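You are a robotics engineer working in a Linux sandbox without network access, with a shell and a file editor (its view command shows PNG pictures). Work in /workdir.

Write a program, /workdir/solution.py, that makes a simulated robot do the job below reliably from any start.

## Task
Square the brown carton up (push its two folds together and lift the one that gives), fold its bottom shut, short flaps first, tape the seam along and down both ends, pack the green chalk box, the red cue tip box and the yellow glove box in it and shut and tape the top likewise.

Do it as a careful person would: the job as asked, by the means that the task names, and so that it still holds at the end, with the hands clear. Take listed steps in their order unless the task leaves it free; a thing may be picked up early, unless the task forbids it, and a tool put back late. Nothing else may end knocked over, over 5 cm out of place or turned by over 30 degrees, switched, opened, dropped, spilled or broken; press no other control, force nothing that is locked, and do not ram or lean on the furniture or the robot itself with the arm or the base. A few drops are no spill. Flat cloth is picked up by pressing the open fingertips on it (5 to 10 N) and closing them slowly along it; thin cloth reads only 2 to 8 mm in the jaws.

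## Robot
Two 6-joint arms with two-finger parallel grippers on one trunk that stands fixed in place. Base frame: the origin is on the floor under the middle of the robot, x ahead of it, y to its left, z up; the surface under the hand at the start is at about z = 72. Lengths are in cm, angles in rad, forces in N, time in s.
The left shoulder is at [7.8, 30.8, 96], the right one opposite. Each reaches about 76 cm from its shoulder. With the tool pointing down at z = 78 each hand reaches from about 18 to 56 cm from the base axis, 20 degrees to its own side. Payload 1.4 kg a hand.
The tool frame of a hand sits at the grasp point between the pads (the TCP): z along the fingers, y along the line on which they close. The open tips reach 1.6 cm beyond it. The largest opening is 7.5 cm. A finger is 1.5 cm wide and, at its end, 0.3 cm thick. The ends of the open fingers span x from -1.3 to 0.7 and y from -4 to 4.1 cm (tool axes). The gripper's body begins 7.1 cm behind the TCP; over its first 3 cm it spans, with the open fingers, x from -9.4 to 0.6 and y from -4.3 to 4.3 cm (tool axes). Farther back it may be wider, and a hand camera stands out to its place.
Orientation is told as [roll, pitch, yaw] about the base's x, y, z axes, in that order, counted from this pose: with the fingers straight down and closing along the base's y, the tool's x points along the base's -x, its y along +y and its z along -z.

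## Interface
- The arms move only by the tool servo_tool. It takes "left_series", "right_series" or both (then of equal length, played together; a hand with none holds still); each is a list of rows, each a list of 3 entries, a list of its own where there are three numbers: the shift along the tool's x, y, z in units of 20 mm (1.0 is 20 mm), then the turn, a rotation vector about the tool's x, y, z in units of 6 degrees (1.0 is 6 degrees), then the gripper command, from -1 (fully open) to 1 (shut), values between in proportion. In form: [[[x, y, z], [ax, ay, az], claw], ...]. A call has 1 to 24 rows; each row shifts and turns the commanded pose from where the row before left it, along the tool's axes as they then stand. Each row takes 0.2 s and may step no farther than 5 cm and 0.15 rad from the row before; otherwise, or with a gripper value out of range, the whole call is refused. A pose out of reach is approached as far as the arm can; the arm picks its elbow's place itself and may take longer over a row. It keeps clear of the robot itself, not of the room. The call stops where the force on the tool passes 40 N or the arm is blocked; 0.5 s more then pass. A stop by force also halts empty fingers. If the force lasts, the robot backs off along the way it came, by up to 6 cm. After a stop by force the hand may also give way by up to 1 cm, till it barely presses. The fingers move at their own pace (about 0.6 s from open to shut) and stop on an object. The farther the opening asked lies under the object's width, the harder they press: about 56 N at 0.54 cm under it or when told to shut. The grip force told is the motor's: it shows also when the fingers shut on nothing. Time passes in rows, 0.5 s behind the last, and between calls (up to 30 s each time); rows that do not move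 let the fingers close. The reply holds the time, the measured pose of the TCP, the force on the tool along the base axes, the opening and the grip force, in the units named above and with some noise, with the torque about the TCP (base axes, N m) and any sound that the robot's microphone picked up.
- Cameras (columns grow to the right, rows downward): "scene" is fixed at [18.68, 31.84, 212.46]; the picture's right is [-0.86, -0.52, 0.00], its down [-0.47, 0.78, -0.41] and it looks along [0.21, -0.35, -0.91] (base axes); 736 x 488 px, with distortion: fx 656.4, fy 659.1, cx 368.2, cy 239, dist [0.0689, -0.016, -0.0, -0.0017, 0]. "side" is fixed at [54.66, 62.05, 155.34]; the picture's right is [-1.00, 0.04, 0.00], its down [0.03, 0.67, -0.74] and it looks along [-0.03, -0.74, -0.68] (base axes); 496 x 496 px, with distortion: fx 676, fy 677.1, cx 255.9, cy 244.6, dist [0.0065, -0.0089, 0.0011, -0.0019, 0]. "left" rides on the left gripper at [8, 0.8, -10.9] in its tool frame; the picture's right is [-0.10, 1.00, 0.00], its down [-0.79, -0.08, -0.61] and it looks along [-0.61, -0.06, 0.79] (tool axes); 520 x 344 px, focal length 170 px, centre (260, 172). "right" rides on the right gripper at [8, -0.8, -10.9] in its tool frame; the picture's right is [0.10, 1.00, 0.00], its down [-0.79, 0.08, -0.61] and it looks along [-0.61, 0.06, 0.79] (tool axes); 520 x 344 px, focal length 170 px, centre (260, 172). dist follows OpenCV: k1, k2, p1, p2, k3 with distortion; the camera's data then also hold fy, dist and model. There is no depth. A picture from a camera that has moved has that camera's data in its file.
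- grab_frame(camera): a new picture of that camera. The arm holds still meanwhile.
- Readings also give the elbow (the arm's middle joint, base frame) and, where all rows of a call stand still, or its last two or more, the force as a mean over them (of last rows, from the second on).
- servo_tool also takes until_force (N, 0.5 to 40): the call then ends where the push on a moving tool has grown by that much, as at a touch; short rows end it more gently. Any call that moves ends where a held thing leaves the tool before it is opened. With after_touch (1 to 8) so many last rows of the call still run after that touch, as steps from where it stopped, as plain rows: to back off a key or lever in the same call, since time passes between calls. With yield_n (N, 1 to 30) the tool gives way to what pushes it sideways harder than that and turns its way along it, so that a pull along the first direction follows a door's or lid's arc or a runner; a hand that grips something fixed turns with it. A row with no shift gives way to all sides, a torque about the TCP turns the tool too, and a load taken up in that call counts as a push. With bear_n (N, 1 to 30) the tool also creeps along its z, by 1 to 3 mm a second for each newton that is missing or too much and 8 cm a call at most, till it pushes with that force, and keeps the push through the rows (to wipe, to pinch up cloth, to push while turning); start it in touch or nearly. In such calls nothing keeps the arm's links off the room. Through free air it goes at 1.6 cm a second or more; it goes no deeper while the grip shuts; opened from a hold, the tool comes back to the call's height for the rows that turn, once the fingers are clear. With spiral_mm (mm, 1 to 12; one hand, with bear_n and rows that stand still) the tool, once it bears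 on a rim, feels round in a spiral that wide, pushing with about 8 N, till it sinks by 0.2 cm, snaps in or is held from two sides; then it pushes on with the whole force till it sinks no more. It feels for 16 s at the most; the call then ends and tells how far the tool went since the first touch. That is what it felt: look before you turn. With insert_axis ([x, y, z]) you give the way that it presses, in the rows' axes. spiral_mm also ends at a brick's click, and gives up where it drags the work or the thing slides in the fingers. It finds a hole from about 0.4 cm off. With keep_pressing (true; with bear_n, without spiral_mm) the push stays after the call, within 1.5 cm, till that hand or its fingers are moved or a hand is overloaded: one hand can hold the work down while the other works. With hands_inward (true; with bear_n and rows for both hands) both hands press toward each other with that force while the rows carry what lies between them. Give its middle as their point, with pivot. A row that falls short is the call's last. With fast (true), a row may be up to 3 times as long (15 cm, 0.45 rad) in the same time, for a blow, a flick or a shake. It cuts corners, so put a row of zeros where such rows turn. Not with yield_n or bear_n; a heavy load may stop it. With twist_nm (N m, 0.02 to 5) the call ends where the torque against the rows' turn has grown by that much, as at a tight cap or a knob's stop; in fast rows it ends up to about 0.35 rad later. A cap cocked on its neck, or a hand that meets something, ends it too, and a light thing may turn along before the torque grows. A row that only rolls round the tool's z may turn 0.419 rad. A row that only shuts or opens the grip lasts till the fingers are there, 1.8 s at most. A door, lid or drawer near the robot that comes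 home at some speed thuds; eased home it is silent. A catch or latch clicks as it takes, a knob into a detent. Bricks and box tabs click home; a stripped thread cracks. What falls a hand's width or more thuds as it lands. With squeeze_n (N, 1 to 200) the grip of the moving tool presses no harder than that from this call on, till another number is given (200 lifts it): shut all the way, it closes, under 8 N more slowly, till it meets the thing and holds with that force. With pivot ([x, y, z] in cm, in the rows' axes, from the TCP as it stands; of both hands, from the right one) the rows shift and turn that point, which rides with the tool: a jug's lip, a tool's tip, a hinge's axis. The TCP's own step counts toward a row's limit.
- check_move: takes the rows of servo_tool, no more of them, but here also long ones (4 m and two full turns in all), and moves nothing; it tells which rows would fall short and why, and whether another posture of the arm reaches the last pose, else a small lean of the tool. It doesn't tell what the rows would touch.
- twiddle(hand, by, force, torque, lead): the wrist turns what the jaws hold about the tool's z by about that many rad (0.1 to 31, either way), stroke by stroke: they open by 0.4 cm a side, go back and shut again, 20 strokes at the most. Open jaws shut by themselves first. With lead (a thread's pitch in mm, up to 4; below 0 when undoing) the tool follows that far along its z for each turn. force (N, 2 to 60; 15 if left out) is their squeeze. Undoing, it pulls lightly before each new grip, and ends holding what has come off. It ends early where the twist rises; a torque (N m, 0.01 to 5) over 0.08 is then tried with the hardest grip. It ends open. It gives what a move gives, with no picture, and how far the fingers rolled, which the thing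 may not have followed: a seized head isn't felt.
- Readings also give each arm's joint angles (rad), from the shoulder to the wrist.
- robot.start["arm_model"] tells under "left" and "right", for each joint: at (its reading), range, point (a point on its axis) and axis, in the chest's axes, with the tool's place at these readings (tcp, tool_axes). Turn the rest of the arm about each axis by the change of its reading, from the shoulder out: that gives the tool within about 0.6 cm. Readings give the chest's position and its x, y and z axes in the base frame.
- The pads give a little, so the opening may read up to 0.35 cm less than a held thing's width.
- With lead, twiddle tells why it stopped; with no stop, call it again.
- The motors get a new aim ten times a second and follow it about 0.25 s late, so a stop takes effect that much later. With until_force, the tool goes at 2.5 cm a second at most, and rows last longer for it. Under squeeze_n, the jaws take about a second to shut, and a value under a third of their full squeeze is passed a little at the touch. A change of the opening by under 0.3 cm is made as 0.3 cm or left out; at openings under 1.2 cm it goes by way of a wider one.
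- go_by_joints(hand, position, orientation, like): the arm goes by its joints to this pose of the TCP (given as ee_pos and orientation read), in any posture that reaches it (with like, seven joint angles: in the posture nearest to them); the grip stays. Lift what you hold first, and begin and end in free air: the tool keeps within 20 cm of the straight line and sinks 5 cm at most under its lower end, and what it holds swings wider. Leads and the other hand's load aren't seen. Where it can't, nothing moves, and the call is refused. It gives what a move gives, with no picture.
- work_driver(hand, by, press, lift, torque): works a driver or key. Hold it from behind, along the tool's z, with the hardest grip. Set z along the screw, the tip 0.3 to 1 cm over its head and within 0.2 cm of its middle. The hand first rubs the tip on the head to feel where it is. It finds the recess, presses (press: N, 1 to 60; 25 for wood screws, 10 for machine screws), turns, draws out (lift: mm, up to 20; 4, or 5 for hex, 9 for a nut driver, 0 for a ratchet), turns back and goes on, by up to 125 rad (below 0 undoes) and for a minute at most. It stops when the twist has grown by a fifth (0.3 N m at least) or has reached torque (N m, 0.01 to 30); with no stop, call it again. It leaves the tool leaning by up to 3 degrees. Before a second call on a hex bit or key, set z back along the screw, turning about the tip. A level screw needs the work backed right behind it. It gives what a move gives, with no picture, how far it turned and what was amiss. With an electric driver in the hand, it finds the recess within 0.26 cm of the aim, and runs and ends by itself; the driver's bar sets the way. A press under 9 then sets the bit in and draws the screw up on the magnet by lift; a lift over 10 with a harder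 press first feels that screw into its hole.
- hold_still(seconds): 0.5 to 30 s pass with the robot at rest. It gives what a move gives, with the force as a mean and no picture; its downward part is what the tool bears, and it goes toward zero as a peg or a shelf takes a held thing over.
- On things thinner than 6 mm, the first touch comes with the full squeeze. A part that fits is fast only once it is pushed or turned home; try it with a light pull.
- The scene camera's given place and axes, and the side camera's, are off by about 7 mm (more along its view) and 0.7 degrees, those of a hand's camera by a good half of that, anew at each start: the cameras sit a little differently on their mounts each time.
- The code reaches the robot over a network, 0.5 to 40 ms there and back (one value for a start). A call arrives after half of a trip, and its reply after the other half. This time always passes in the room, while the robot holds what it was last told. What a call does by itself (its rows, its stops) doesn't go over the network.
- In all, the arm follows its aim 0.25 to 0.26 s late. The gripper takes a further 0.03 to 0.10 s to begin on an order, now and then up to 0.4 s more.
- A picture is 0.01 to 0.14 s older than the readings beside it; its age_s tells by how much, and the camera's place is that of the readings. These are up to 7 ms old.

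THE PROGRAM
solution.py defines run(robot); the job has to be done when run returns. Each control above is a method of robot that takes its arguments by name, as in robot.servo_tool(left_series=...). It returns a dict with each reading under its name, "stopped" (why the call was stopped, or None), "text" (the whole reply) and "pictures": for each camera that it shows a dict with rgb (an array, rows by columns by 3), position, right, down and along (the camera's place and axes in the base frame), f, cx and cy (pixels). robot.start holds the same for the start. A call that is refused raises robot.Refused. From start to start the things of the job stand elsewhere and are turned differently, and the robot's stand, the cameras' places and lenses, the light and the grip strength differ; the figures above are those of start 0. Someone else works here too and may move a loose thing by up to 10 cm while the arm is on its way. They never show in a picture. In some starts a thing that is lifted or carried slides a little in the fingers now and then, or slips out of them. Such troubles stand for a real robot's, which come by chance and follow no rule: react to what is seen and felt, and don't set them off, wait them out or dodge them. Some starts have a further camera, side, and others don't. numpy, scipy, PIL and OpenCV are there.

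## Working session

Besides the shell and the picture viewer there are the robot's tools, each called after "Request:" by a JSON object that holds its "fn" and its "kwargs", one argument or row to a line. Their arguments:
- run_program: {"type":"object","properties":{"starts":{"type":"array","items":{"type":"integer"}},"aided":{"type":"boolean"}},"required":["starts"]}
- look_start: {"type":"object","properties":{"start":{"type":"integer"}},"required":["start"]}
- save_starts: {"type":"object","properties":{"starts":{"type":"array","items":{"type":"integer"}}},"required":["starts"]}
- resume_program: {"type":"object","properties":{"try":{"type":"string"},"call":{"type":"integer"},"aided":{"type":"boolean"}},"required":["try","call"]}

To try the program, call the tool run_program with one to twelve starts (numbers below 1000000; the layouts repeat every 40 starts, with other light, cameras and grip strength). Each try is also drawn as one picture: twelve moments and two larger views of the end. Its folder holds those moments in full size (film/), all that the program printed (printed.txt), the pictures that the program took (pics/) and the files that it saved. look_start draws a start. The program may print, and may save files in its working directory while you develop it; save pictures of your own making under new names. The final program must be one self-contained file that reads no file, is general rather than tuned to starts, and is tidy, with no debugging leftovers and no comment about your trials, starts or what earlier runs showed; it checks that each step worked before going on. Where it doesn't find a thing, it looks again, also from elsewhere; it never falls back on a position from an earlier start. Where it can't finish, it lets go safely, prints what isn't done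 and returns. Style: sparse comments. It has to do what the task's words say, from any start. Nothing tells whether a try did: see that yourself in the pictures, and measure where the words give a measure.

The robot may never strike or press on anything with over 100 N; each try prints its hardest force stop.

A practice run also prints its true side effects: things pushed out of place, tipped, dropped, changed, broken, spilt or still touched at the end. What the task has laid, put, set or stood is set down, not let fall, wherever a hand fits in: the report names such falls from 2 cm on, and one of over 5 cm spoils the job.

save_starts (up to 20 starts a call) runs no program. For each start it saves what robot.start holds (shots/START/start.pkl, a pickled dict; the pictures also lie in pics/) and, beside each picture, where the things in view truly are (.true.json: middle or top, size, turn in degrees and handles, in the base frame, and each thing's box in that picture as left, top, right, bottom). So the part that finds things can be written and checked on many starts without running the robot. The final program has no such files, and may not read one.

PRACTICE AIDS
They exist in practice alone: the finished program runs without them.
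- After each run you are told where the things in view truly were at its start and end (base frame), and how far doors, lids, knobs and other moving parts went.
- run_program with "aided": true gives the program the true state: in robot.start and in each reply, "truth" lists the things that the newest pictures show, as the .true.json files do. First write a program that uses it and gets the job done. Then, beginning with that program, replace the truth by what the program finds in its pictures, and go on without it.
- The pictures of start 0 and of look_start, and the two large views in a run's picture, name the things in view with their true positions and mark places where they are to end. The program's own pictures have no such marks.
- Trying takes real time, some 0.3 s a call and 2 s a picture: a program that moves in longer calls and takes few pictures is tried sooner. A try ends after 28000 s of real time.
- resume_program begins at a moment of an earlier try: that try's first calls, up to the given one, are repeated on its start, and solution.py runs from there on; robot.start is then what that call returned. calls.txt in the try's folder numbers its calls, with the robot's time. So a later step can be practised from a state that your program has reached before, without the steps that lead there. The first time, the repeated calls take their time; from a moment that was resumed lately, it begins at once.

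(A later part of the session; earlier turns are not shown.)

```bash
cd /workdir && wc -l src/*.py && cat src/h_job.py
```

```text
   333 src/a_geo.py
   263 src/b_arm.py
   131 src/c_see.py
   181 src/d_fit.py
   165 src/e_things.py
   615 src/f_steps.py
   147 src/g_bench.py
   419 src/h_job.py
  2254 total


# ---------------------------------------------------------------- the job

def cheapest(poses, cost, check, tries=25, enough=.9):
    """The cheapest pose for which check gives room enough; each that fails makes those like it dearer."""
    scaled, dear, best = poses * np.resize([1, 1, .2], poses.shape[1]), cost.copy(), (-np.inf, None)
    for _ in range(tries):
        i = dear.argmin()
        if dear[i] > 1e5:
            break
        spare = check(poses[i])
        best = max(best, (5 * min(spare, enough) - cost[i] / 10, poses[i]), key=lambda entry: entry[0])
        if spare >= enough:
            break
        dear += min(2 + 3 * (enough - spare), 10) * np.exp(-((scaled - scaled[i]) ** 2).sum(1) / 18)
        dear[i] = np.inf
    if best[1] is None:
        raise Trouble('there is no room on the table')
    return best[1]


def least(plans, enough=0):
    """The least room in a row of plans; those after one that has too little are not made."""
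    spare = 3
    for plan in plans:
        spare = min(spare, plan().room)
        if spare < enough:
            break
    return spare


def unless(allowed):
    return np.where(allowed, 0, 1e6)


class Job:
    def __init__(self, robot):
        self.arms = Arms(robot)
        self.bench = Bench(self.arms)
        self.work = self.home = None

    # ------------------------------------------------------------ doing a step

    def get_ready(self, plan, thing):
        arms, bench, hands = self.arms, self.bench, list(plan.ready)
        hulls = {h: hull(chain(h, joints(h, way.p, way.R)[0]), way.opening or 0, arms.load[h].balls) for h, way in plan.ready.items()}
        hands.sort(key=lambda h: -apart(hulls[h], arms.hull(OTHER[h])))
        first, sweep = hands[0], np.vstack([plan.sweep, hulls[hands[0]]])
        if apart(sweep, arms.hull(OTHER[first])) < 4.5:
            bench.watch(OTHER[first], thing, sweep)
        for h in hands:
            arms.travel(h, plan.ready[h], bench.blocks())

    def perform(self, thing, planner):
        """Plan a step, go to its start, make sure that the thing still lies there, and act."""
        off = np.inf
        for _ in range(4):
            plan = planner()
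            if plan.room < -1.2:
                raise Trouble('the arms have no room for it')
            self.get_ready(plan, thing)
            if off > 2:
                off = self.bench.glance(thing)
                if off is None:
                    before = thing.but([])
                    self.bench.look(thing)
                    off = max(before.gap(thing.x), 1)
                if off > .6:
                    continue
            return plan.act(self.arms)
        raise Trouble(f'the {thing.name} does not stay in place')

    def step(self, thing, planner, doubt=1.5):
        """Do a step on a thing and look at what has come of it."""
        expected = self.perform(thing, planner)
        if expected is not None:
            thing.x = expected.x
        self.bench.look(thing, doubt)

    def until(self, done, act, thing, tries=3):
        """Act till it is done; after trouble, let go and look again."""
        why = 'it does not get there'
        for _ in range(tries):
            if done():
                return
            try:
                act()
            except Trouble as trouble:
                why = str(trouble)
                print('Trouble:', why)
                self.arms.let_go()
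                self.bench.look(thing(), 3)
        if not done():
            raise Trouble(why)

    def carton_until(self, done, planner, tries=3, doubt=1.5):
        bench = self.bench
        self.until(lambda: done(bench.carton), lambda: self.step(
            bench.carton, lambda: planner(bench.carton, bench.blocks(bench.carton)), doubt), lambda: bench.carton, tries)

    def replace_carton(self, carton):
        self.bench.loose[self.bench.loose.index(self.bench.carton)] = self.bench.carton = carton

    # ------------------------------------------------------------ choosing places

    def grid(self, back, along, turns):
        """Poses given by their distances from the table's edges."""
        back, along, turns = combinations(back, along, turns)
        return np.c_[(self.bench.corner + np.c_[back, along] @ self.bench.inward)[:, :2], turns]

    def loose_boxes(self):
        return [box for box in self.bench.boxes if not box.floor]

    def crowding(self, points):
        """The cost of the boxes that would have to give way to the points."""
        deep = np.array([np.maximum(1.2 - distance(points, box.blocks()).min(-1), 0) for box in self.loose_boxes()])
        return (12 * (deep > .4) + 3 * deep).sum(0)

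    def blocking(self, zone):
        return [box for box in self.loose_boxes() if distance(zone, box.blocks()).min() < .8]

    def box_places(self, box, blocks):
        """Places to which a box can slide without meeting anything."""
        poses = self.grid(np.arange(4, 38, 2), np.arange(4, 56, 2), [box.x[2]])
        poses = poses[(box.gap(poses) > 1.5) & (box.gap(poses) < 36) & (self.bench.inside(box.outline(poses)).min((1, 2)) > 1)]
        swept = np.concatenate([box.outline(box.x + u * (poses - box.x)) for u in np.linspace(.1, 1, 10)], 1)
        return poses[distance(swept, blocks[1:]).min(1) > min(.4, distance(box.outline(), blocks[1:]).min() - .2)]

    def parking(self, box, zone, blocks):
        """A place for a box that is clear of the zone and within reach, or None."""
        def clear(points):
            return distance((points - (poses * [1, 1, 0] + TABLE * Z)[:, None]) @ box.axes, box.parts()).min(1)

        poses = self.box_places(box, blocks)
        if len(poses):
            reach = np.min([norm(poses[:, :2] - BASE[h][:2], axis=1) for h in HANDS], 0)
            cost = (box.gap(poses) / 2 + np.maximum(reach - 48, 0) / 3 + np.maximum(32 - poses[:, 0], 0) + np.maximum(3 - clear(zone), 0)
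                    + 4 * np.maximum(3 - clear(Standing(np.zeros(8)).outline(self.work)), 0) + unless((reach < 66) & (clear(zone) > 1.6)))
            if cost.min() < 1e5:
                goal = cheapest(poses, cost, lambda x: sliding(box, x, blocks).room, 6)
                return goal if sliding(box, goal, blocks).room > 0 else None

    def clearing(self, zone):
        """The slides that take the boxes out of the zone, or None."""
        for order in itertools.permutations(self.blocking(zone)):
            slides = []
            for i, box in enumerate(order):
                goal = self.parking(box, zone, self.bench.blocks(*order[:i + 1]) + [
                    grown(b, .6) for other, x in slides for b in other.but(x).blocks()])
                if goal is None:
                    break
                slides.append((box, goal))
            else:
                return slides

    def squaring_zone(self, x):
        """Points that the flat carton passes on its way to x, and where the left fingers need room there."""
        carton = self.bench.carton
        fingers = vec([-13.5, 0, 1], [-15, -2, 1], [-15, 2, 1], [-17, -1, 1], [-13.5, -4, 1], [-13.5, 4, 1], [1, -15, 1])
        return np.concatenate([carton.outline(carton.x[:3] + u * (x - carton.x[:3])) for u in (.33, .66, 1)]
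                              + [place(x * [1, 1, 0] + TABLE * Z, spin(2, x[..., 2] * DEG), fingers)], -2)

    def room_to_square(self, carton, blocks):
        return least([lambda: squaring(carton, blocks), lambda: overfolding(carton.but(30, 3), blocks),
                      lambda: standing_up(carton.but(88, 3), self.work, blocks, self.bench.safe)])

    def squaring_place(self):
        bench, carton, boxes = self.bench, self.bench.carton, self.loose_boxes()
        dx, dy, turned = combinations(np.arange(-14, 17, 2), np.arange(-16, 19, 2), np.arange(-18, 73, 6))
        poses = carton.x[:3] + np.c_[dx, dy, turned]
        at, e = poses * [1, 1, 0] + TABLE * Z, heading(poses[:, 2])
        feet = np.stack([at - 14 * e, at + 29 * e, at - 12 * np.cross(Z, e)], 1)
        poses = poses[(feet[:, 1, 0] > 18.5) & (bench.inside(feet).min((1, 2)) > 1) & (abs(poses[:, 2] + 118) < 26)]
        zone, others = self.squaring_zone(poses), bench.blocks(carton, *boxes)[1:]
        behind = poses * [1, 1, 0] + (TABLE + 1) * Z + 32 * heading(poses[:, 2])
        gap, spare = carton.gap(poses), min(1, distance(carton.outline(), others).min() - .1)
        cost = (gap / 3 + 3 * (gap > 0) + self.crowding(zone) + np.maximum(abs(poses[:, 2] + 115) - 12, 0) / 3
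                + np.maximum(bench.inside(poses * [1, 1, 0])[:, 0] - 20, 0) + np.maximum(5 - distance(behind, others), 0)
                + np.maximum(3 - distance(carton.outline(poses), others).min(1), 0) + unless(distance(zone, others).min(1) > spare))

        def check(x):
            zone = self.squaring_zone(x)
            blocks = bench.blocks(carton, *self.blocking(zone))
            spare = self.room_to_square(carton.but(x), blocks)
            if spare > 0 and carton.gap(x):
                spare = min(spare, dragging(carton, x, blocks).room)
            return min(spare, -1) if spare > 0 and self.clearing(zone) is None else spare

        return cheapest(poses, cost, check, 40)

    def room_to_close(self, carton, blocks, enough=0):
        """The least room in folding and taping the carton where it stands."""
        plain = carton.but([0, 0, 0, 0, 0], 3)
        shorts, longs = plain.but([92, 92], 4), plain.but([92, 92, 50, 50], 4)
        return least([lambda: taping(longs, blocks), lambda: folding_shorts(plain, blocks),
                      lambda: folding_long(shorts, 2, blocks), lambda: folding_long(shorts.but(50, 6), 3, blocks)]
                     + [lambda: turning_over(longs, blocks)] * (not carton.upright), enough)

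    def working_place(self):
        """Where the carton can be shut and taped either way up; the arms do it best on a line across the table."""
        bench, carton = self.bench, Standing(np.zeros(8))
        poses = self.grid(np.arange(10, 21, 1.5), np.arange(14, 46, 1.5), np.arange(125, 161, 5))
        far, left = poses[:, :2] @ heading(-45)[:2], poses[:, :2] @ heading(45)[:2]
        cost = (abs(left - np.interp(far, [22, 28, 34, 41], [31, 28, 24, 19.5])) / 2 + self.crowding(carton.outline(poses))
                + abs(poses[:, 2] - np.interp(far, [22, 34, 44], [150, 140, 135])) / 5
                + abs(bench.inside(poses * [1, 1, 0])[:, 0] - 13.5) / 2 + unless(bench.safe(carton.outline(poses)) > 1))

        def check(x):
            return min(self.room_to_close(Standing([*x, 0, 0, 0, 0, 0], upright), bench.fixed, -2) for upright in (False, True))

        return cheapest(poses, cost, check, 20, 1.2)

    def gun_place(self):
        """The nearest place from which the gun can be picked up and where it is out of the way."""
        bench, gun = self.bench, self.bench.gun
        dx, dy, turned = combinations(np.arange(-4, 23, 2), np.arange(-16, 13, 2), np.arange(-90, 11, 10))
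        poses = gun.x + np.c_[dx, dy, turned]
        grasp = poses[:, 0] + (spin(2, poses[:, 2] * DEG) @ HOLD[0])[:, 0]
        poses = poses[(grasp > 18) & (grasp < 36)]
        blocks, working = bench.blocks(gun), Standing([*self.work, 0, 0, 0, 0, 0]).blocks()
        spare = min(1.5, distance(gun.outline(), blocks[1:]).min() - .1)
        swept = np.concatenate([gun.outline(gun.x + u * (poses - gun.x)) for u in (.33, .66, 1)], 1)
        cost = (gun.gap(poses) / 2 + unless(distance(swept, blocks[1:]).min(1) > spare) + unless(bench.safe(swept) > 0)
                + 2 * np.maximum(6 - distance(gun.outline(poses), working).min(1), 0))
        return cheapest(poses, cost, lambda x: taking(gun.but(x), blocks + working).room, 80, 1.3)

    # ------------------------------------------------------------ the steps

    def slide(self, box, goal):
        goal = box.x + (goal - box.x) * min(1, 18 / norm(goal[:2] - box.x[:2]))
        self.step(box, lambda: sliding(box, goal, self.bench.blocks(box)), 2)

    def clear(self, zone):
        """Slide the boxes out of the zone, as far as there are places for them."""
        moving = [self.bench.carton]

        def act():
            moving[0], goal = self.clearing(zone)[0]
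            self.slide(moving[0], goal)

        self.until(lambda: not self.clearing(zone), act, lambda: moving[0], 6)

    def square(self):
        bench, carton, heights = self.bench, self.bench.carton, itertools.cycle((0, .2, -.2, .1))

        def act():
            if self.room_to_square(carton, bench.blocks(carton)) < .3:
                goal = self.squaring_place()
                self.clear(self.squaring_zone(goal))
                if carton.gap(goal) > 2:
                    return self.step(carton, lambda: dragging(carton, goal, bench.blocks(carton)))
            higher = next(heights)
            self.step(carton, lambda: squaring(carton, bench.blocks(carton), higher))

        self.until(lambda: carton.x[3] > 14, act, lambda: carton, 16)
        self.carton_until(lambda carton: carton.x[3] > 76, overfolding)

    def shift(self, goal, good):
        """Drag the standing carton toward the goal till it stands well."""
        bench = self.bench
        if not good(bench.carton):
            self.clear(bench.carton.outline(goal))
        self.carton_until(good, lambda carton, blocks: shifting(carton, goal, blocks, bench.safe), 5)

    def workable(self, carton, spare=.6):
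        bench = self.bench
        if abs(carton.x[3]) > 6 or bench.safe(carton.outline()) < -1:
            return False
        return carton.gap(self.work) < 2 or self.room_to_close(carton, bench.blocks(carton), spare) > spare

    def stand_up(self):
        bench = self.bench
        self.clear(Standing(np.zeros(8)).outline(self.work))

        def act():
            carton = bench.carton
            self.replace_carton(self.perform(carton, lambda: standing_up(carton, self.work, bench.blocks(carton), bench.safe)))
            bench.carton.x[2] = self.work[2] + wrap(bench.carton.x[2] - self.work[2], 180)
            bench.look(bench.carton, 2)

        self.until(lambda: isinstance(bench.carton, Standing), act, lambda: bench.carton)
        self.shift(self.work, self.workable)

    def move_gun(self, goal, good, tries=7):
        gun = self.bench.gun

        def act():
            pose = goal()
            self.step(gun, lambda: better(way(gun, pose, self.bench.blocks(gun)) for way in (nudging, hauling)), 2)

        self.until(good, act, lambda: gun, tries)

    def fold(self):
        bench, carton = self.bench, self.bench.carton

        def act():
            k = 2 if carton.x[6] < 36 else 3
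            if carton.x[6:].min() < 25:
                self.shift(self.work, lambda carton: self.workable(carton, .1))
            if carton.x[4:6].min() < 85:
                return self.step(carton, lambda: folding_shorts(carton, bench.blocks(carton)))
            self.step(carton, lambda: folding_long(carton, k, bench.blocks(carton)))

        self.until(lambda: carton.x[4:6].min() > 85 and carton.x[6:].min() > 36, act, lambda: carton, 8)

    def put_gun_down(self):
        arms, bench = self.arms, self.bench
        way = Way(bench.gun.at + bench.gun.axes @ HOLD[0], bench.gun.axes @ HOLD[1])
        arms.travel('right', way._replace(p=way.p + 9 * Z), bench.blocks())
        set_down(arms, 'right', way, 5)
        bench.loose.append(bench.gun)

    def tape(self):
        arms, bench, gun = self.arms, self.bench, self.bench.gun
        bench.look(gun)
        self.move_gun(self.gun_place, lambda: taking(gun, bench.blocks(gun)).room > .4)
        self.until(lambda: arms.load['right'].weight, lambda: self.perform(gun, lambda: taking(gun, bench.blocks(gun))), lambda: gun)
        bench.loose.remove(gun)
        self.carton_until(lambda carton: carton.x[6:].min() > 78, taping, 2)
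        self.put_gun_down()

    def turn_over(self):
        bench = self.bench

        def act():
            self.replace_carton(self.perform(bench.carton, lambda: turning_over(bench.carton, bench.blocks(bench.carton))))
            bench.look(bench.carton, 2)

        self.until(lambda: bench.carton.upright, act, lambda: bench.carton)

    def packing_places(self, box):
        """Where the carton and a box have to be for one hand to take the box and lower it in."""
        bench, carton = self.bench, self.bench.carton
        stands = np.vstack([carton.x[:3], self.grid((12, 15), np.arange(16, 60, 3), [carton.x[2]])])
        others = bench.blocks(carton, *self.loose_boxes())[1:]
        fine = (distance(carton.outline(stands), others).min(1) > 2) & (self.crowding(carton.outline(stands)) == 0)
        stands = np.vstack([stands[0], stands[1:][fine[1:]]])
        spots = np.vstack([box.x, self.box_places(box, bench.blocks(carton, box))])
        i, j = combinations(range(len(stands)), range(len(spots)))
        paths = np.linspace(box.at + Z, spots * [1, 1, 0] + (TABLE + 1) * Z, 8, axis=1)
        clear = np.array([distance(paths, carton.but(x).blocks()[:4]) for x in stands])
        reach = 52 if SLOTS[box.paint][0] else 46
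        far = np.min([np.maximum(norm(stands[i, :2] - BASE[h][:2], axis=1) - reach + 2, 0)
                      + np.maximum(norm(spots[j, :2] - BASE[h][:2], axis=1) - reach, 0) * np.where(j, 2, .4) for h in HANDS], 0)
        cost = (6 * (i > 0) + carton.gap(stands)[i] / 4 + 4 * (j > 0) + box.gap(spots)[j] / 6 + far
                + (j > 0) * (unless(clear.min(2).ravel() > 4.5) + np.maximum(9 - clear[..., -1].ravel(), 0)))
        blocks = bench.blocks(carton, box)
        found = cheapest(np.c_[stands[i], spots[j]], cost, lambda x: packing(carton.but(x[:3]), box.but(x[3:]), blocks).room, 40, .6)
        return found[:3], found[3:]

    def lower_in(self, box, h, back, ways, slot, turned):
        arms, bench, width = self.arms, self.bench, self.arms.width(h)
        bench.loose.remove(box)
        try:
            arms.travel(h, ways[0], bench.blocks())
            arms.move(step=1.2, **{h: ways[1:-1]})
            arms.move(step=.7, **{h: ways[-1]})
        finally:
            bench.loose.append(box)
        arms.load[h] = EMPTY
        arms.grip(h, width + .9)
        arms.move(step=1.5, **{h: ways[-2::-1]})
        box.x, box.floor = vec(*slot[:2], turned), SLOTS[box.paint][1]

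    def pack(self, box):
        bench = self.bench

        def planner():
            return packing(bench.carton, box, bench.blocks(bench.carton, box))

        def act():
            if planner().room > .3:
                return self.lower_in(box, *self.perform(box, planner))
            stand, spot = self.packing_places(box)
            self.shift(stand, lambda carton: carton.gap(stand) < 2.5)
            if box.gap(spot) > 1:
                self.slide(box, spot)

        bench.look(box)
        self.until(lambda: box.floor, act, lambda: box, 8)
        bench.loose.remove(box)

    def put_gun_back(self):
        """Under the plate it can hardly be turned, so it is lined up in front of that first."""
        gun, home = self.bench.gun, self.home.x
        before = vec(max(home[0], 20), *home[1:])
        self.bench.look(gun)
        with suppress(Trouble):
            self.move_gun(lambda: home if gun.gap(before) < 3.5 or gun.x[0] < 18 else before, lambda: gun.near(home, 2.5, 13), 3)
        self.move_gun(lambda: home, lambda: gun.near(home, 4.2, 22), 4)

    def begin(self):
        self.bench.survey()
        self.home, self.work = self.bench.gun.but([]), self.working_place()

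    def rest(self):
        for h in HANDS:
            self.arms.travel(h, TOUR[h][-1], self.bench.blocks())

    def steps(self):
        return [('finding the things', self.begin), ('squaring the carton up', self.square), ('standing it up', self.stand_up),
                ('folding its bottom shut', self.fold), ('taping its bottom', self.tape), ('turning it over', self.turn_over),
                *((f'packing the {box.name}', lambda box=box: self.pack(box)) for box in self.bench.boxes),
                ('folding its top shut', self.fold), ('taping its top', self.tape),
                ('putting the tape gun back', self.put_gun_back), ('drawing the hands back', self.rest)]


def run(robot):
    job = Job(robot)
    steps = job.steps()
    for i, (name, step) in enumerate(steps):
        try:
            step()
        except Trouble as trouble:
            print(f'Stopped while {name}: {trouble}. Not done:', '; '.join(name for name, _ in steps[i:]))
            job.arms.let_go()
            return
    print('The carton is packed and taped.')
```

```bash
cd /workdir && cat src/e_things.py src/g_bench.py
```

```text
# ---------------------------------------------------------------- the things on the table

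class Thing:
    """Something whose numbers x begin with its place and turn on the table."""
    turns, ahead, floor = (0, -22, 22), 0, 0

    def __init__(self, x):
        self.x = vec(*x)

    @property
    def at(self):
        return vec(self.x[0], self.x[1], TABLE)

    @property
    def axes(self):
        return spin(2, self.x[2] * DEG)

    def but(self, values, first=0):
        """A copy with some of the numbers changed."""
        other = copy.copy(self)
        other.x = np.r_[self.x[:first], values, self.x[first + np.size(values):]]
        return other

    def blocks(self):
        return [b @ self.axes.T + [self.at, 0 * Z, 0 * Z, 0 * Z] for b in self.parts()]

    def outline(self, x=None):
        """Points that cover its foot, for any number of poses."""
        x = self.x if x is None else x
        return place(x[..., :1] * X + x[..., 1:2] * Y + (TABLE + 1) * Z, spin(2, x[..., 2] * DEG), self.rim())

    def rim(self):
        corners = np.vstack([SIGNS @ b for b in self.parts()])
        low, high = corners.min(0), corners.max(0)
        xs, ys = (np.linspace(a, b, int((b - a) / 2.5) + 2) for a, b in zip(low[:2], high[:2]))
        return np.vstack([np.transpose(combinations(*grid, [0])) for grid in (
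            (xs, ys[[0, -1]]), (xs[[0, -1]], ys[1:-1]), (xs[2:-1:2], ys[2:-1:2]))])

    def meeting(self, poses, blocks, margin=1):
        """How much more than now its foot reaches into the blocks, at the worst pose of each way."""
        worst = np.max([intrusion(self.outline(x), blocks, margin) for x in poses], 0)
        return np.maximum(worst - intrusion(self.outline(), blocks, margin), 0)

    def toward(self, goals, count):
        return [self.x[:3] + u * (goals[..., :3] - self.x[:3]) for u in np.arange(1, count + 1) / count]

    def gap(self, x):
        """How far (cm) its ends lie from where they would be at x."""
        return norm(self.outline() - self.outline(x), axis=-1).max(-1)


class Box(Thing):
    spread, turns, across, least = (1, 1, 12), (0, 45, 90, 135), 5, .25

    def __init__(self, paint):
        super().__init__([0, 0, 0])
        self.name, self.paint, self.size = paint + ' box', paint, BOXES[paint]
        self.height = self.size[2]

    def parts(self):
        return [block((self.floor + self.height / 2) * Z, *np.diag(self.size / 2))]

    def shape(self, x):
        return {self.paint: posed(x, faces((self.floor + self.height / 2) * Z, self.size))}


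def drum(middle, radius, height):
    """The top and the side of an upright cylinder as four-cornered pieces."""
    rim = middle + radius * heading(np.arange(0, 361, 40))
    return np.concatenate([disc(middle, radius), np.stack([rim[:-1], rim[1:], rim[1:] - height * Z, rim[:-1] - height * Z], 1)])


ROLLER = vec(10.4, -5.9, 3)
STRIP = vec([[4.1, 3.5, .6], [4.1, 3.5, 5.3], [11.3, -5.1, 5.3], [11.3, -5.1, .6]])
GUN_PAINTS = {'roll': np.concatenate([drum(5.4 * Z, 5.45, 4.9), STRIP]), 'dark': drum(ROLLER + 2.6 * Z, 1.3, 5.2),
              'red': np.concatenate([disc(5.45 * Z, 3.75), faces(vec(-13, -2.6, 2.9), vec(12, 1.9, 2.8))])}


class Gun(Thing):
    """It lies on its side; its axes start under the roll's middle, with x toward the nose."""
    name, paint, spread, height, across, least = 'tape gun', 'roll', (1, 1, 5), 4, 10, .25
    turns = 0, -12, 12, -24, 24

    @staticmethod
    def middle(x):
        return x[..., :2] + (spin(2, x[..., 2] * DEG) @ vec(-3.7, -.9, 0))[..., :2]

    def near(self, x, far, turned):
        return norm(self.middle(self.x) - self.middle(x)) < far and abs(self.x[2] - x[2]) < turned

    def parts(self):
        return [block(2.8 * Z, 5.4 * heading(a), 3.1 * heading(a + 90), 2.8 * Z) for a in (0, 60, 120)] + [
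            block(vec(7.4, -4.9, 2.9), 4.2 * X, 2.2 * Y, 2.9 * Z),
            block(vec(7, -1.4, 2.9), 5.6 * heading(-50), heading(40), 2.9 * Z), block(vec(-12.2, -2.6, 2.2), 6.9 * X, Y, 2.2 * Z)]

    def rim(self):
        return np.vstack([5.4 * heading(np.arange(0, 360, 30)), np.linspace([-6, -2.6, 0], [-19.1, -2.6, 0], 5),
                          vec([0, 0, 0], [4.3, -6.5, 0], [7.8, -7, 0], [11.6, -7, 0], [11.6, -4.5, 0], [8.9, -2.3, 0], [6.5, .6, 0])])

    def shape(self, x):
        return {paint: posed(x, pieces) for paint, pieces in GUN_PAINTS.items()}


class Carton(Thing):
    """Made of sheets, each given by its middle and two half edges."""
    name, paint, least = 'carton', 'brown', .55

    def parts(self):
        return [block(m, a, b, .2 * unit(np.cross(a, b))) for m, a, b in zip(*(s[0] for s in self.sheets(self.x[None])))]

    def shape(self, x):
        m, a, b = self.sheets(x)
        return {'brown': posed(x, np.stack([m - a - b, m + a - b, m + a + b, m - a + b], -2))}


class Lying(Carton):
    """On its front wall, whose middle is its place; x[3] is how far its end walls have risen."""
    spread, height, across, ahead = (1, 1, 3, 2), .8, 22, 7.5

    def sheets(self, x):
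        rise = tilted(X, Z, x[:, 3])
        end = (11 + .3 * rise[:, 2:]) * X
        ring = np.stack([.8 * Z - end, -end, end, end + 15 * rise + .8 * Z, 15 * rise + .8 * Z - end, .8 * Z - end], 1)
        return (ring[:, 1:] + ring[:, :-1]) / 2, np.diff(ring, axis=1) / 2, np.broadcast_to(12.55 * Y, (len(x), 5, 3))


class Standing(Carton):
    """x[3] is its skew, and x[4:] are the angles of its upper flaps: the short ones, then the long ones.

    Only a long flap that is half shut shows well in its outline; the others are known from what the hands have done."""
    height, across = 8, 16

    @property
    def spread(self):
        return np.r_[1, 1, 4, 3, .01, .01, np.where((self.x[6:] > 8) & (self.x[6:] < 89), 10, .01)]

    def __init__(self, x, upright=False):
        super().__init__(x)
        self.upright, self.top = upright, 10.7 if upright else 18.1

    def sheets(self, x):
        long, short = np.broadcast_to(11.3 * X, (len(x), 3)), 7.7 * heading(x[:, 3] - 90)
        out, along = np.stack([long, -long, short, -short], 1), np.stack([short, -short, -long, long], 1)
        flap, wall = 3.75 * tilted(Z, unit(np.cross(along, Z)), x[:, 4:]), 0 * out + self.top / 2 * Z
        hinge = out * [.98, .97, 1] + (self.top - vec(.7, .7, .3, .3))[:, None] * Z
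        found = [(out + wall, along, wall), (hinge + flap, .96 * along, flap)]
        if self.upright:
            found.append((0 * out[:, :1] + .6 * Z, long[:, None], short[:, None]))
        return [np.concatenate(column, 1) for column in zip(*found)]

    def rim(self):
        return Thing.rim(self.but([0, 90, 90, 90, 90], 3))

    def side(self, k):
        """The outward direction of wall k, and the middle of its flap's crease."""
        d = heading(self.x[2] + (0, 180, -90, 90)[k])
        return d, self.at + (11.1 * d + (self.top - .8) * Z if k < 2 else 7.4 * d + (self.top - .4) * Z)

    def on_flap(self, k, angle, radius, gap):
        """A point over the outer face of flap k, and that face's direction."""
        d, crease = self.side(k)
        face = tilted(d, Z, angle)
        return crease + radius * tilted(Z, -d, angle) + gap * face, face


# ---------------------------------------------------------------- keeping track of the table

# Joint angles from which the hand cameras see the table from many sides; the last ones are the arms' rest.
TOUR = {'left': vec([.21, -.35, 2.18, .69, .85, -1.83], [.31, .71, .62, 1.42, .96, -1.59], [.74, -.03, 1.65, 1.06, 1.61, -1.8],
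                    [1.1, -.55, 2.46, .4, 2.14, -1.68], [.4, -.05, 1.74, .76, 1.26, .23], [.51, .72, .58, 1.35, 1.24, -.08],
                    [.12, .48, 1.13, 1.41, .8, 1.74], [.33, -.47, 2.37, .36, 1.07, 1.66], [1.04, -.6, 2.5, .19, 1.72, 1.39],
                    [.15, .28, 1.3, 1.18, 1.33, -.3], [.05, 0, 1.65, 1.15, 1, -.2]),
        'right': vec([.19, -.09, 1.63, 1.09, 1.33, -.15], [1.05, -.56, 2.17, .99, 2.1, -.2], [.95, -.4, 1.98, 1.4, 2.12, 1.71],
                     [.1, .23, 1.27, 1.41, 1.56, 1.88], [-.56, -.05, 1.85, 1.32, .7, 1.82], [-.6, -.2, 1.7, 1.5, 1.6, 1.5],
                     [-.5, .05, 1.45, 1.5, 1.6, -1.5], [.13, .43, 1.09, 1.36, 1.5, -1.88], [.71, -.46, 2.12, .91, 1.95, -1.86],
                     [-.57, -.5, 2.1, 1.19, .88, -1.77], [-.35, -.1, 1.72, 1.35, .95, -.7])}
UNSEEN = block(vec(70, 0, 85), 55 * X, 150 * Y, 13 * Z)
EYE, GAZE = vec(8, 0, -10.9), unit(vec(-.22, 0, 1))


class Bench:
    """What lies where."""

    def __init__(self, arms):
        self.arms, self.eyes, self.white = arms, Eyes(arms), {}
        self.carton, self.gun, self.boxes = Lying([0, 0, -135, 2]), Gun([0, 0, -45]), [Box(paint) for paint in BOXES]
        self.fixed, self.loose, self.sights = [TOP, UNSEEN], [], []
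        self.scene = vec(*arms.robot.start['pictures']['scene']['position'])

    def blocks(self, *without):
        without += tuple(load.thing for load in self.arms.load.values())
        return self.fixed + [grown(b, .6) for thing in self.loose if thing not in without and not thing.floor for b in thing.blocks()]

    def inside(self, points):
        """How far points lie from the table's front edge and from its left one."""
        return (points - self.corner) @ self.inward.T

    def safe(self, points):
        return self.inside(points).min((-1, -2)) + 2

    def tour(self):
        arms, views = self.arms, []
        for h in HANDS:
            p = arms.goal(h)[0]
            arms.move(**{h: Way(vec(*p[:2], max(p[2], 103.5)) + 3 * unit((BASE[h] - p) * [1, 1, 0]))})
        for h in HANDS:
            arms.travel(h, TOUR[h][-1], [UNSEEN])
        for h in HANDS:
            for angles in TOUR[h]:
                arms.travel(h, angles, [UNSEEN])
                views.append(self.eyes.shoot(h))
        return views + [self.eyes.shoot('scene')]

    def survey(self):
        views = self.tour()
        points = self.eyes.calibrate(views)
        for camera in (*HANDS, 'scene'):
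            plain = np.vstack([cv2.remap(view.rgb, np.float32(view.project(GRID[25:55, 50:90])), None, 1).reshape(-1, 3)
                               for view in views if view.camera == camera]).astype(float)
            self.white[camera] = np.median(plain[(plain.min(1) > 70) & (plain.max(1) < 1.3 * plain.min(1))], 0)
        sights = [Sight(view, self.white[view.camera]) for view in views]
        self.corner, away = table_corner(sights)
        self.furnish(away, leaflet(points))
        back, along = np.moveaxis(self.inside(GRID), -1, 0)
        table = (back > 0) & (back < 42) & (along > 0)
        for thing, where in ((self.carton, table & (along < 60)), (self.gun, table & (along > 45) & (GRID[..., 1] < -20) & (GRID[..., 0] > 7)),
                             *((box, table & (along < 35)) for box in self.boxes)):
            self.find(thing, sights, where)
            self.loose.append(thing)
        self.fence()

    def furnish(self, away, tent):
        """Beyond the table's left edge there is a rail, and at its back the leaflet."""
        along = np.cross(away, Z)
        self.inward = np.array([away, along])
        self.fixed = [TOP, block(self.corner + 30 * away - 30.5 * along, 90 * away, 30 * along, 9 * Z)] + (
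            tent or [block(self.corner + 50 * away + 40 * along, 12 * away, 30 * along, 27 * Z)])

    def fence(self):
        """What lies beyond the gun is not part of the job."""
        away, along = self.inward
        self.fixed.append(block(self.corner + 40 * away + (self.inside(self.gun.at)[1] + 42) * along, 40 * away, 30 * along, 7 * Z))

    def search(self, thing, sights, where):
        blocks = self.blocks(thing)[1:]
        at = peak(np.where(where, heat(sights, thing.paint, thing.height, blocks), np.float32(-1)), thing.across)
        sights = sorted(sights, key=lambda sight: -sight.shows(at + thing.height * Z, thing.across / 2))[:6]
        tries = [fit(sights, thing.shape, [*(at - thing.ahead * heading(yaw))[:2], yaw, *thing.x[3:]],
                     2.5 * vec(*thing.spread), blocks, 10) for yaw in thing.x[2] + vec(*thing.turns)]
        return fit(sights, thing.shape, max(tries, key=lambda found: found.score).x, thing.spread, blocks)

    def find(self, thing, sights, where):
        found = self.search(thing, sights, where)
        thing.x = found.x
        if found.fill < thing.least:
            self.look(thing)

    def glance(self, thing, doubt=1, around=False):
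        """Find a thing anew from where the hands are; gives how far off it was, or None if it is not seen well."""
        sights = self.sights = [Sight(self.eyes.shoot(camera), self.white[camera]) for camera in (*HANDS, 'scene')]
        found = fit(sights, thing.shape, thing.x, doubt * vec(*thing.spread), self.blocks(thing)[1:])
        if around and (found.fill < thing.least + .15 or thing.gap(found.x) > 3):
            other = self.search(thing, sights, norm(GRID - thing.at - thing.ahead * thing.axes[:, 0], axis=-1) < 16)
            found = other if other.score > found.score + 3 else found
        if found.fill < thing.least or found.seen < .5 or thing.gap(found.x) > 3 and not around:
            return None
        off, thing.x = thing.gap(found.x), found.x
        return off

    def tape_seen(self):
        """What the last pictures say for tape (up to 1) or against it: at four spots of the seam, and down the two ends."""
        u, v, top = self.carton.side(0)[0], self.carton.side(2)[0], self.carton.at + self.carton.top * Z
        spots = [(top + along * u, Z) for along in (-8.5, -3, 3, 8.5)] + [(top + 11.4 * out - 1.8 * Z, out) for out in (u, -u)]
        votes = [[cv2.remap(sight.map('tape'), np.float32([sight.view.project(spot + np.outer((-1, 0, 1), v))]), None, 1).mean()
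                  for sight in self.sights if unit(sight.view.C - spot) @ out > .2] for spot, out in spots]
        return vec(*(max(filter(None, row), default=0) for row in votes))

    def watch(self, h, thing, avoid=NOTHING, variant=0):
        """Take a hand to where its camera sees a thing and the scene camera still does."""
        arms, point = self.arms, thing.at + thing.height * Z + thing.ahead * thing.axes[:, 0]
        R = cone(-Z, (0, 15, 30, 45, 60), 8)
        i, far = combinations(range(len(R)), vec(20, 27, 36) + thing.across)
        R, gaze = R[i], R[i] @ GAZE
        P = point - far[:, None] * gaze - R @ EYE
        wanted = unit(heading(SIDE[h] * (70 + 40 * variant)) - 1.3 * Z)
        rays = (thing.outline() + thing.height / 2 * Z - P[:, None]) @ R - EYE
        missed = (abs(np.arctan2(-rays[..., 0], rays[..., 2]) / DEG - 11) > 17).mean(1)
        cost = (3 * (1 - gaze @ wanted) + .2 * norm(joints(h, P, R)[0] - arms.aim[h], axis=1) + 4 * missed
                + (far - thing.across > 30) / 2 + np.maximum(SIDE[h] * P[:, 1], 0) / 12)
        load = arms.load[h]
        options = rate(h, [Stage(P, R, self.blocks() + [PLATE], 7.5, 0 * Z, load.balls)], cost, 200)
        hulls, line = options.hulls[0], unit(self.scene - point)
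        aside = (norm(np.cross(hulls[..., :3] - point, line), axis=-1) - hulls[..., 3]).min(1)
        spare = np.minimum(options.room, apart(hulls, np.vstack([arms.hull(OTHER[h]), avoid])) - 3.5)
        best = (1.5 * worth(spare) - options.cost + .15 * np.minimum(aside, thing.across)).argmax()
        i = options.index[best]
        goal = Way(P[i], R[i], None if load.weight else 7.5) if spare[best] > 0 else TOUR[h][-1]
        arms.travel(h, goal, self.blocks())

    def look(self, thing, doubt=1.5):
        """Look at a thing with all cameras, and again from elsewhere if it is not seen well."""
        for variant in (0, -1, 1):
            for h in HANDS:
                try:
                    self.watch(h, thing, variant=variant)
                except Trouble:
                    self.arms.let_go()
            if self.glance(thing, doubt, True) is not None:
                return
        raise Trouble(f'the {thing.name} is not to be seen')
```

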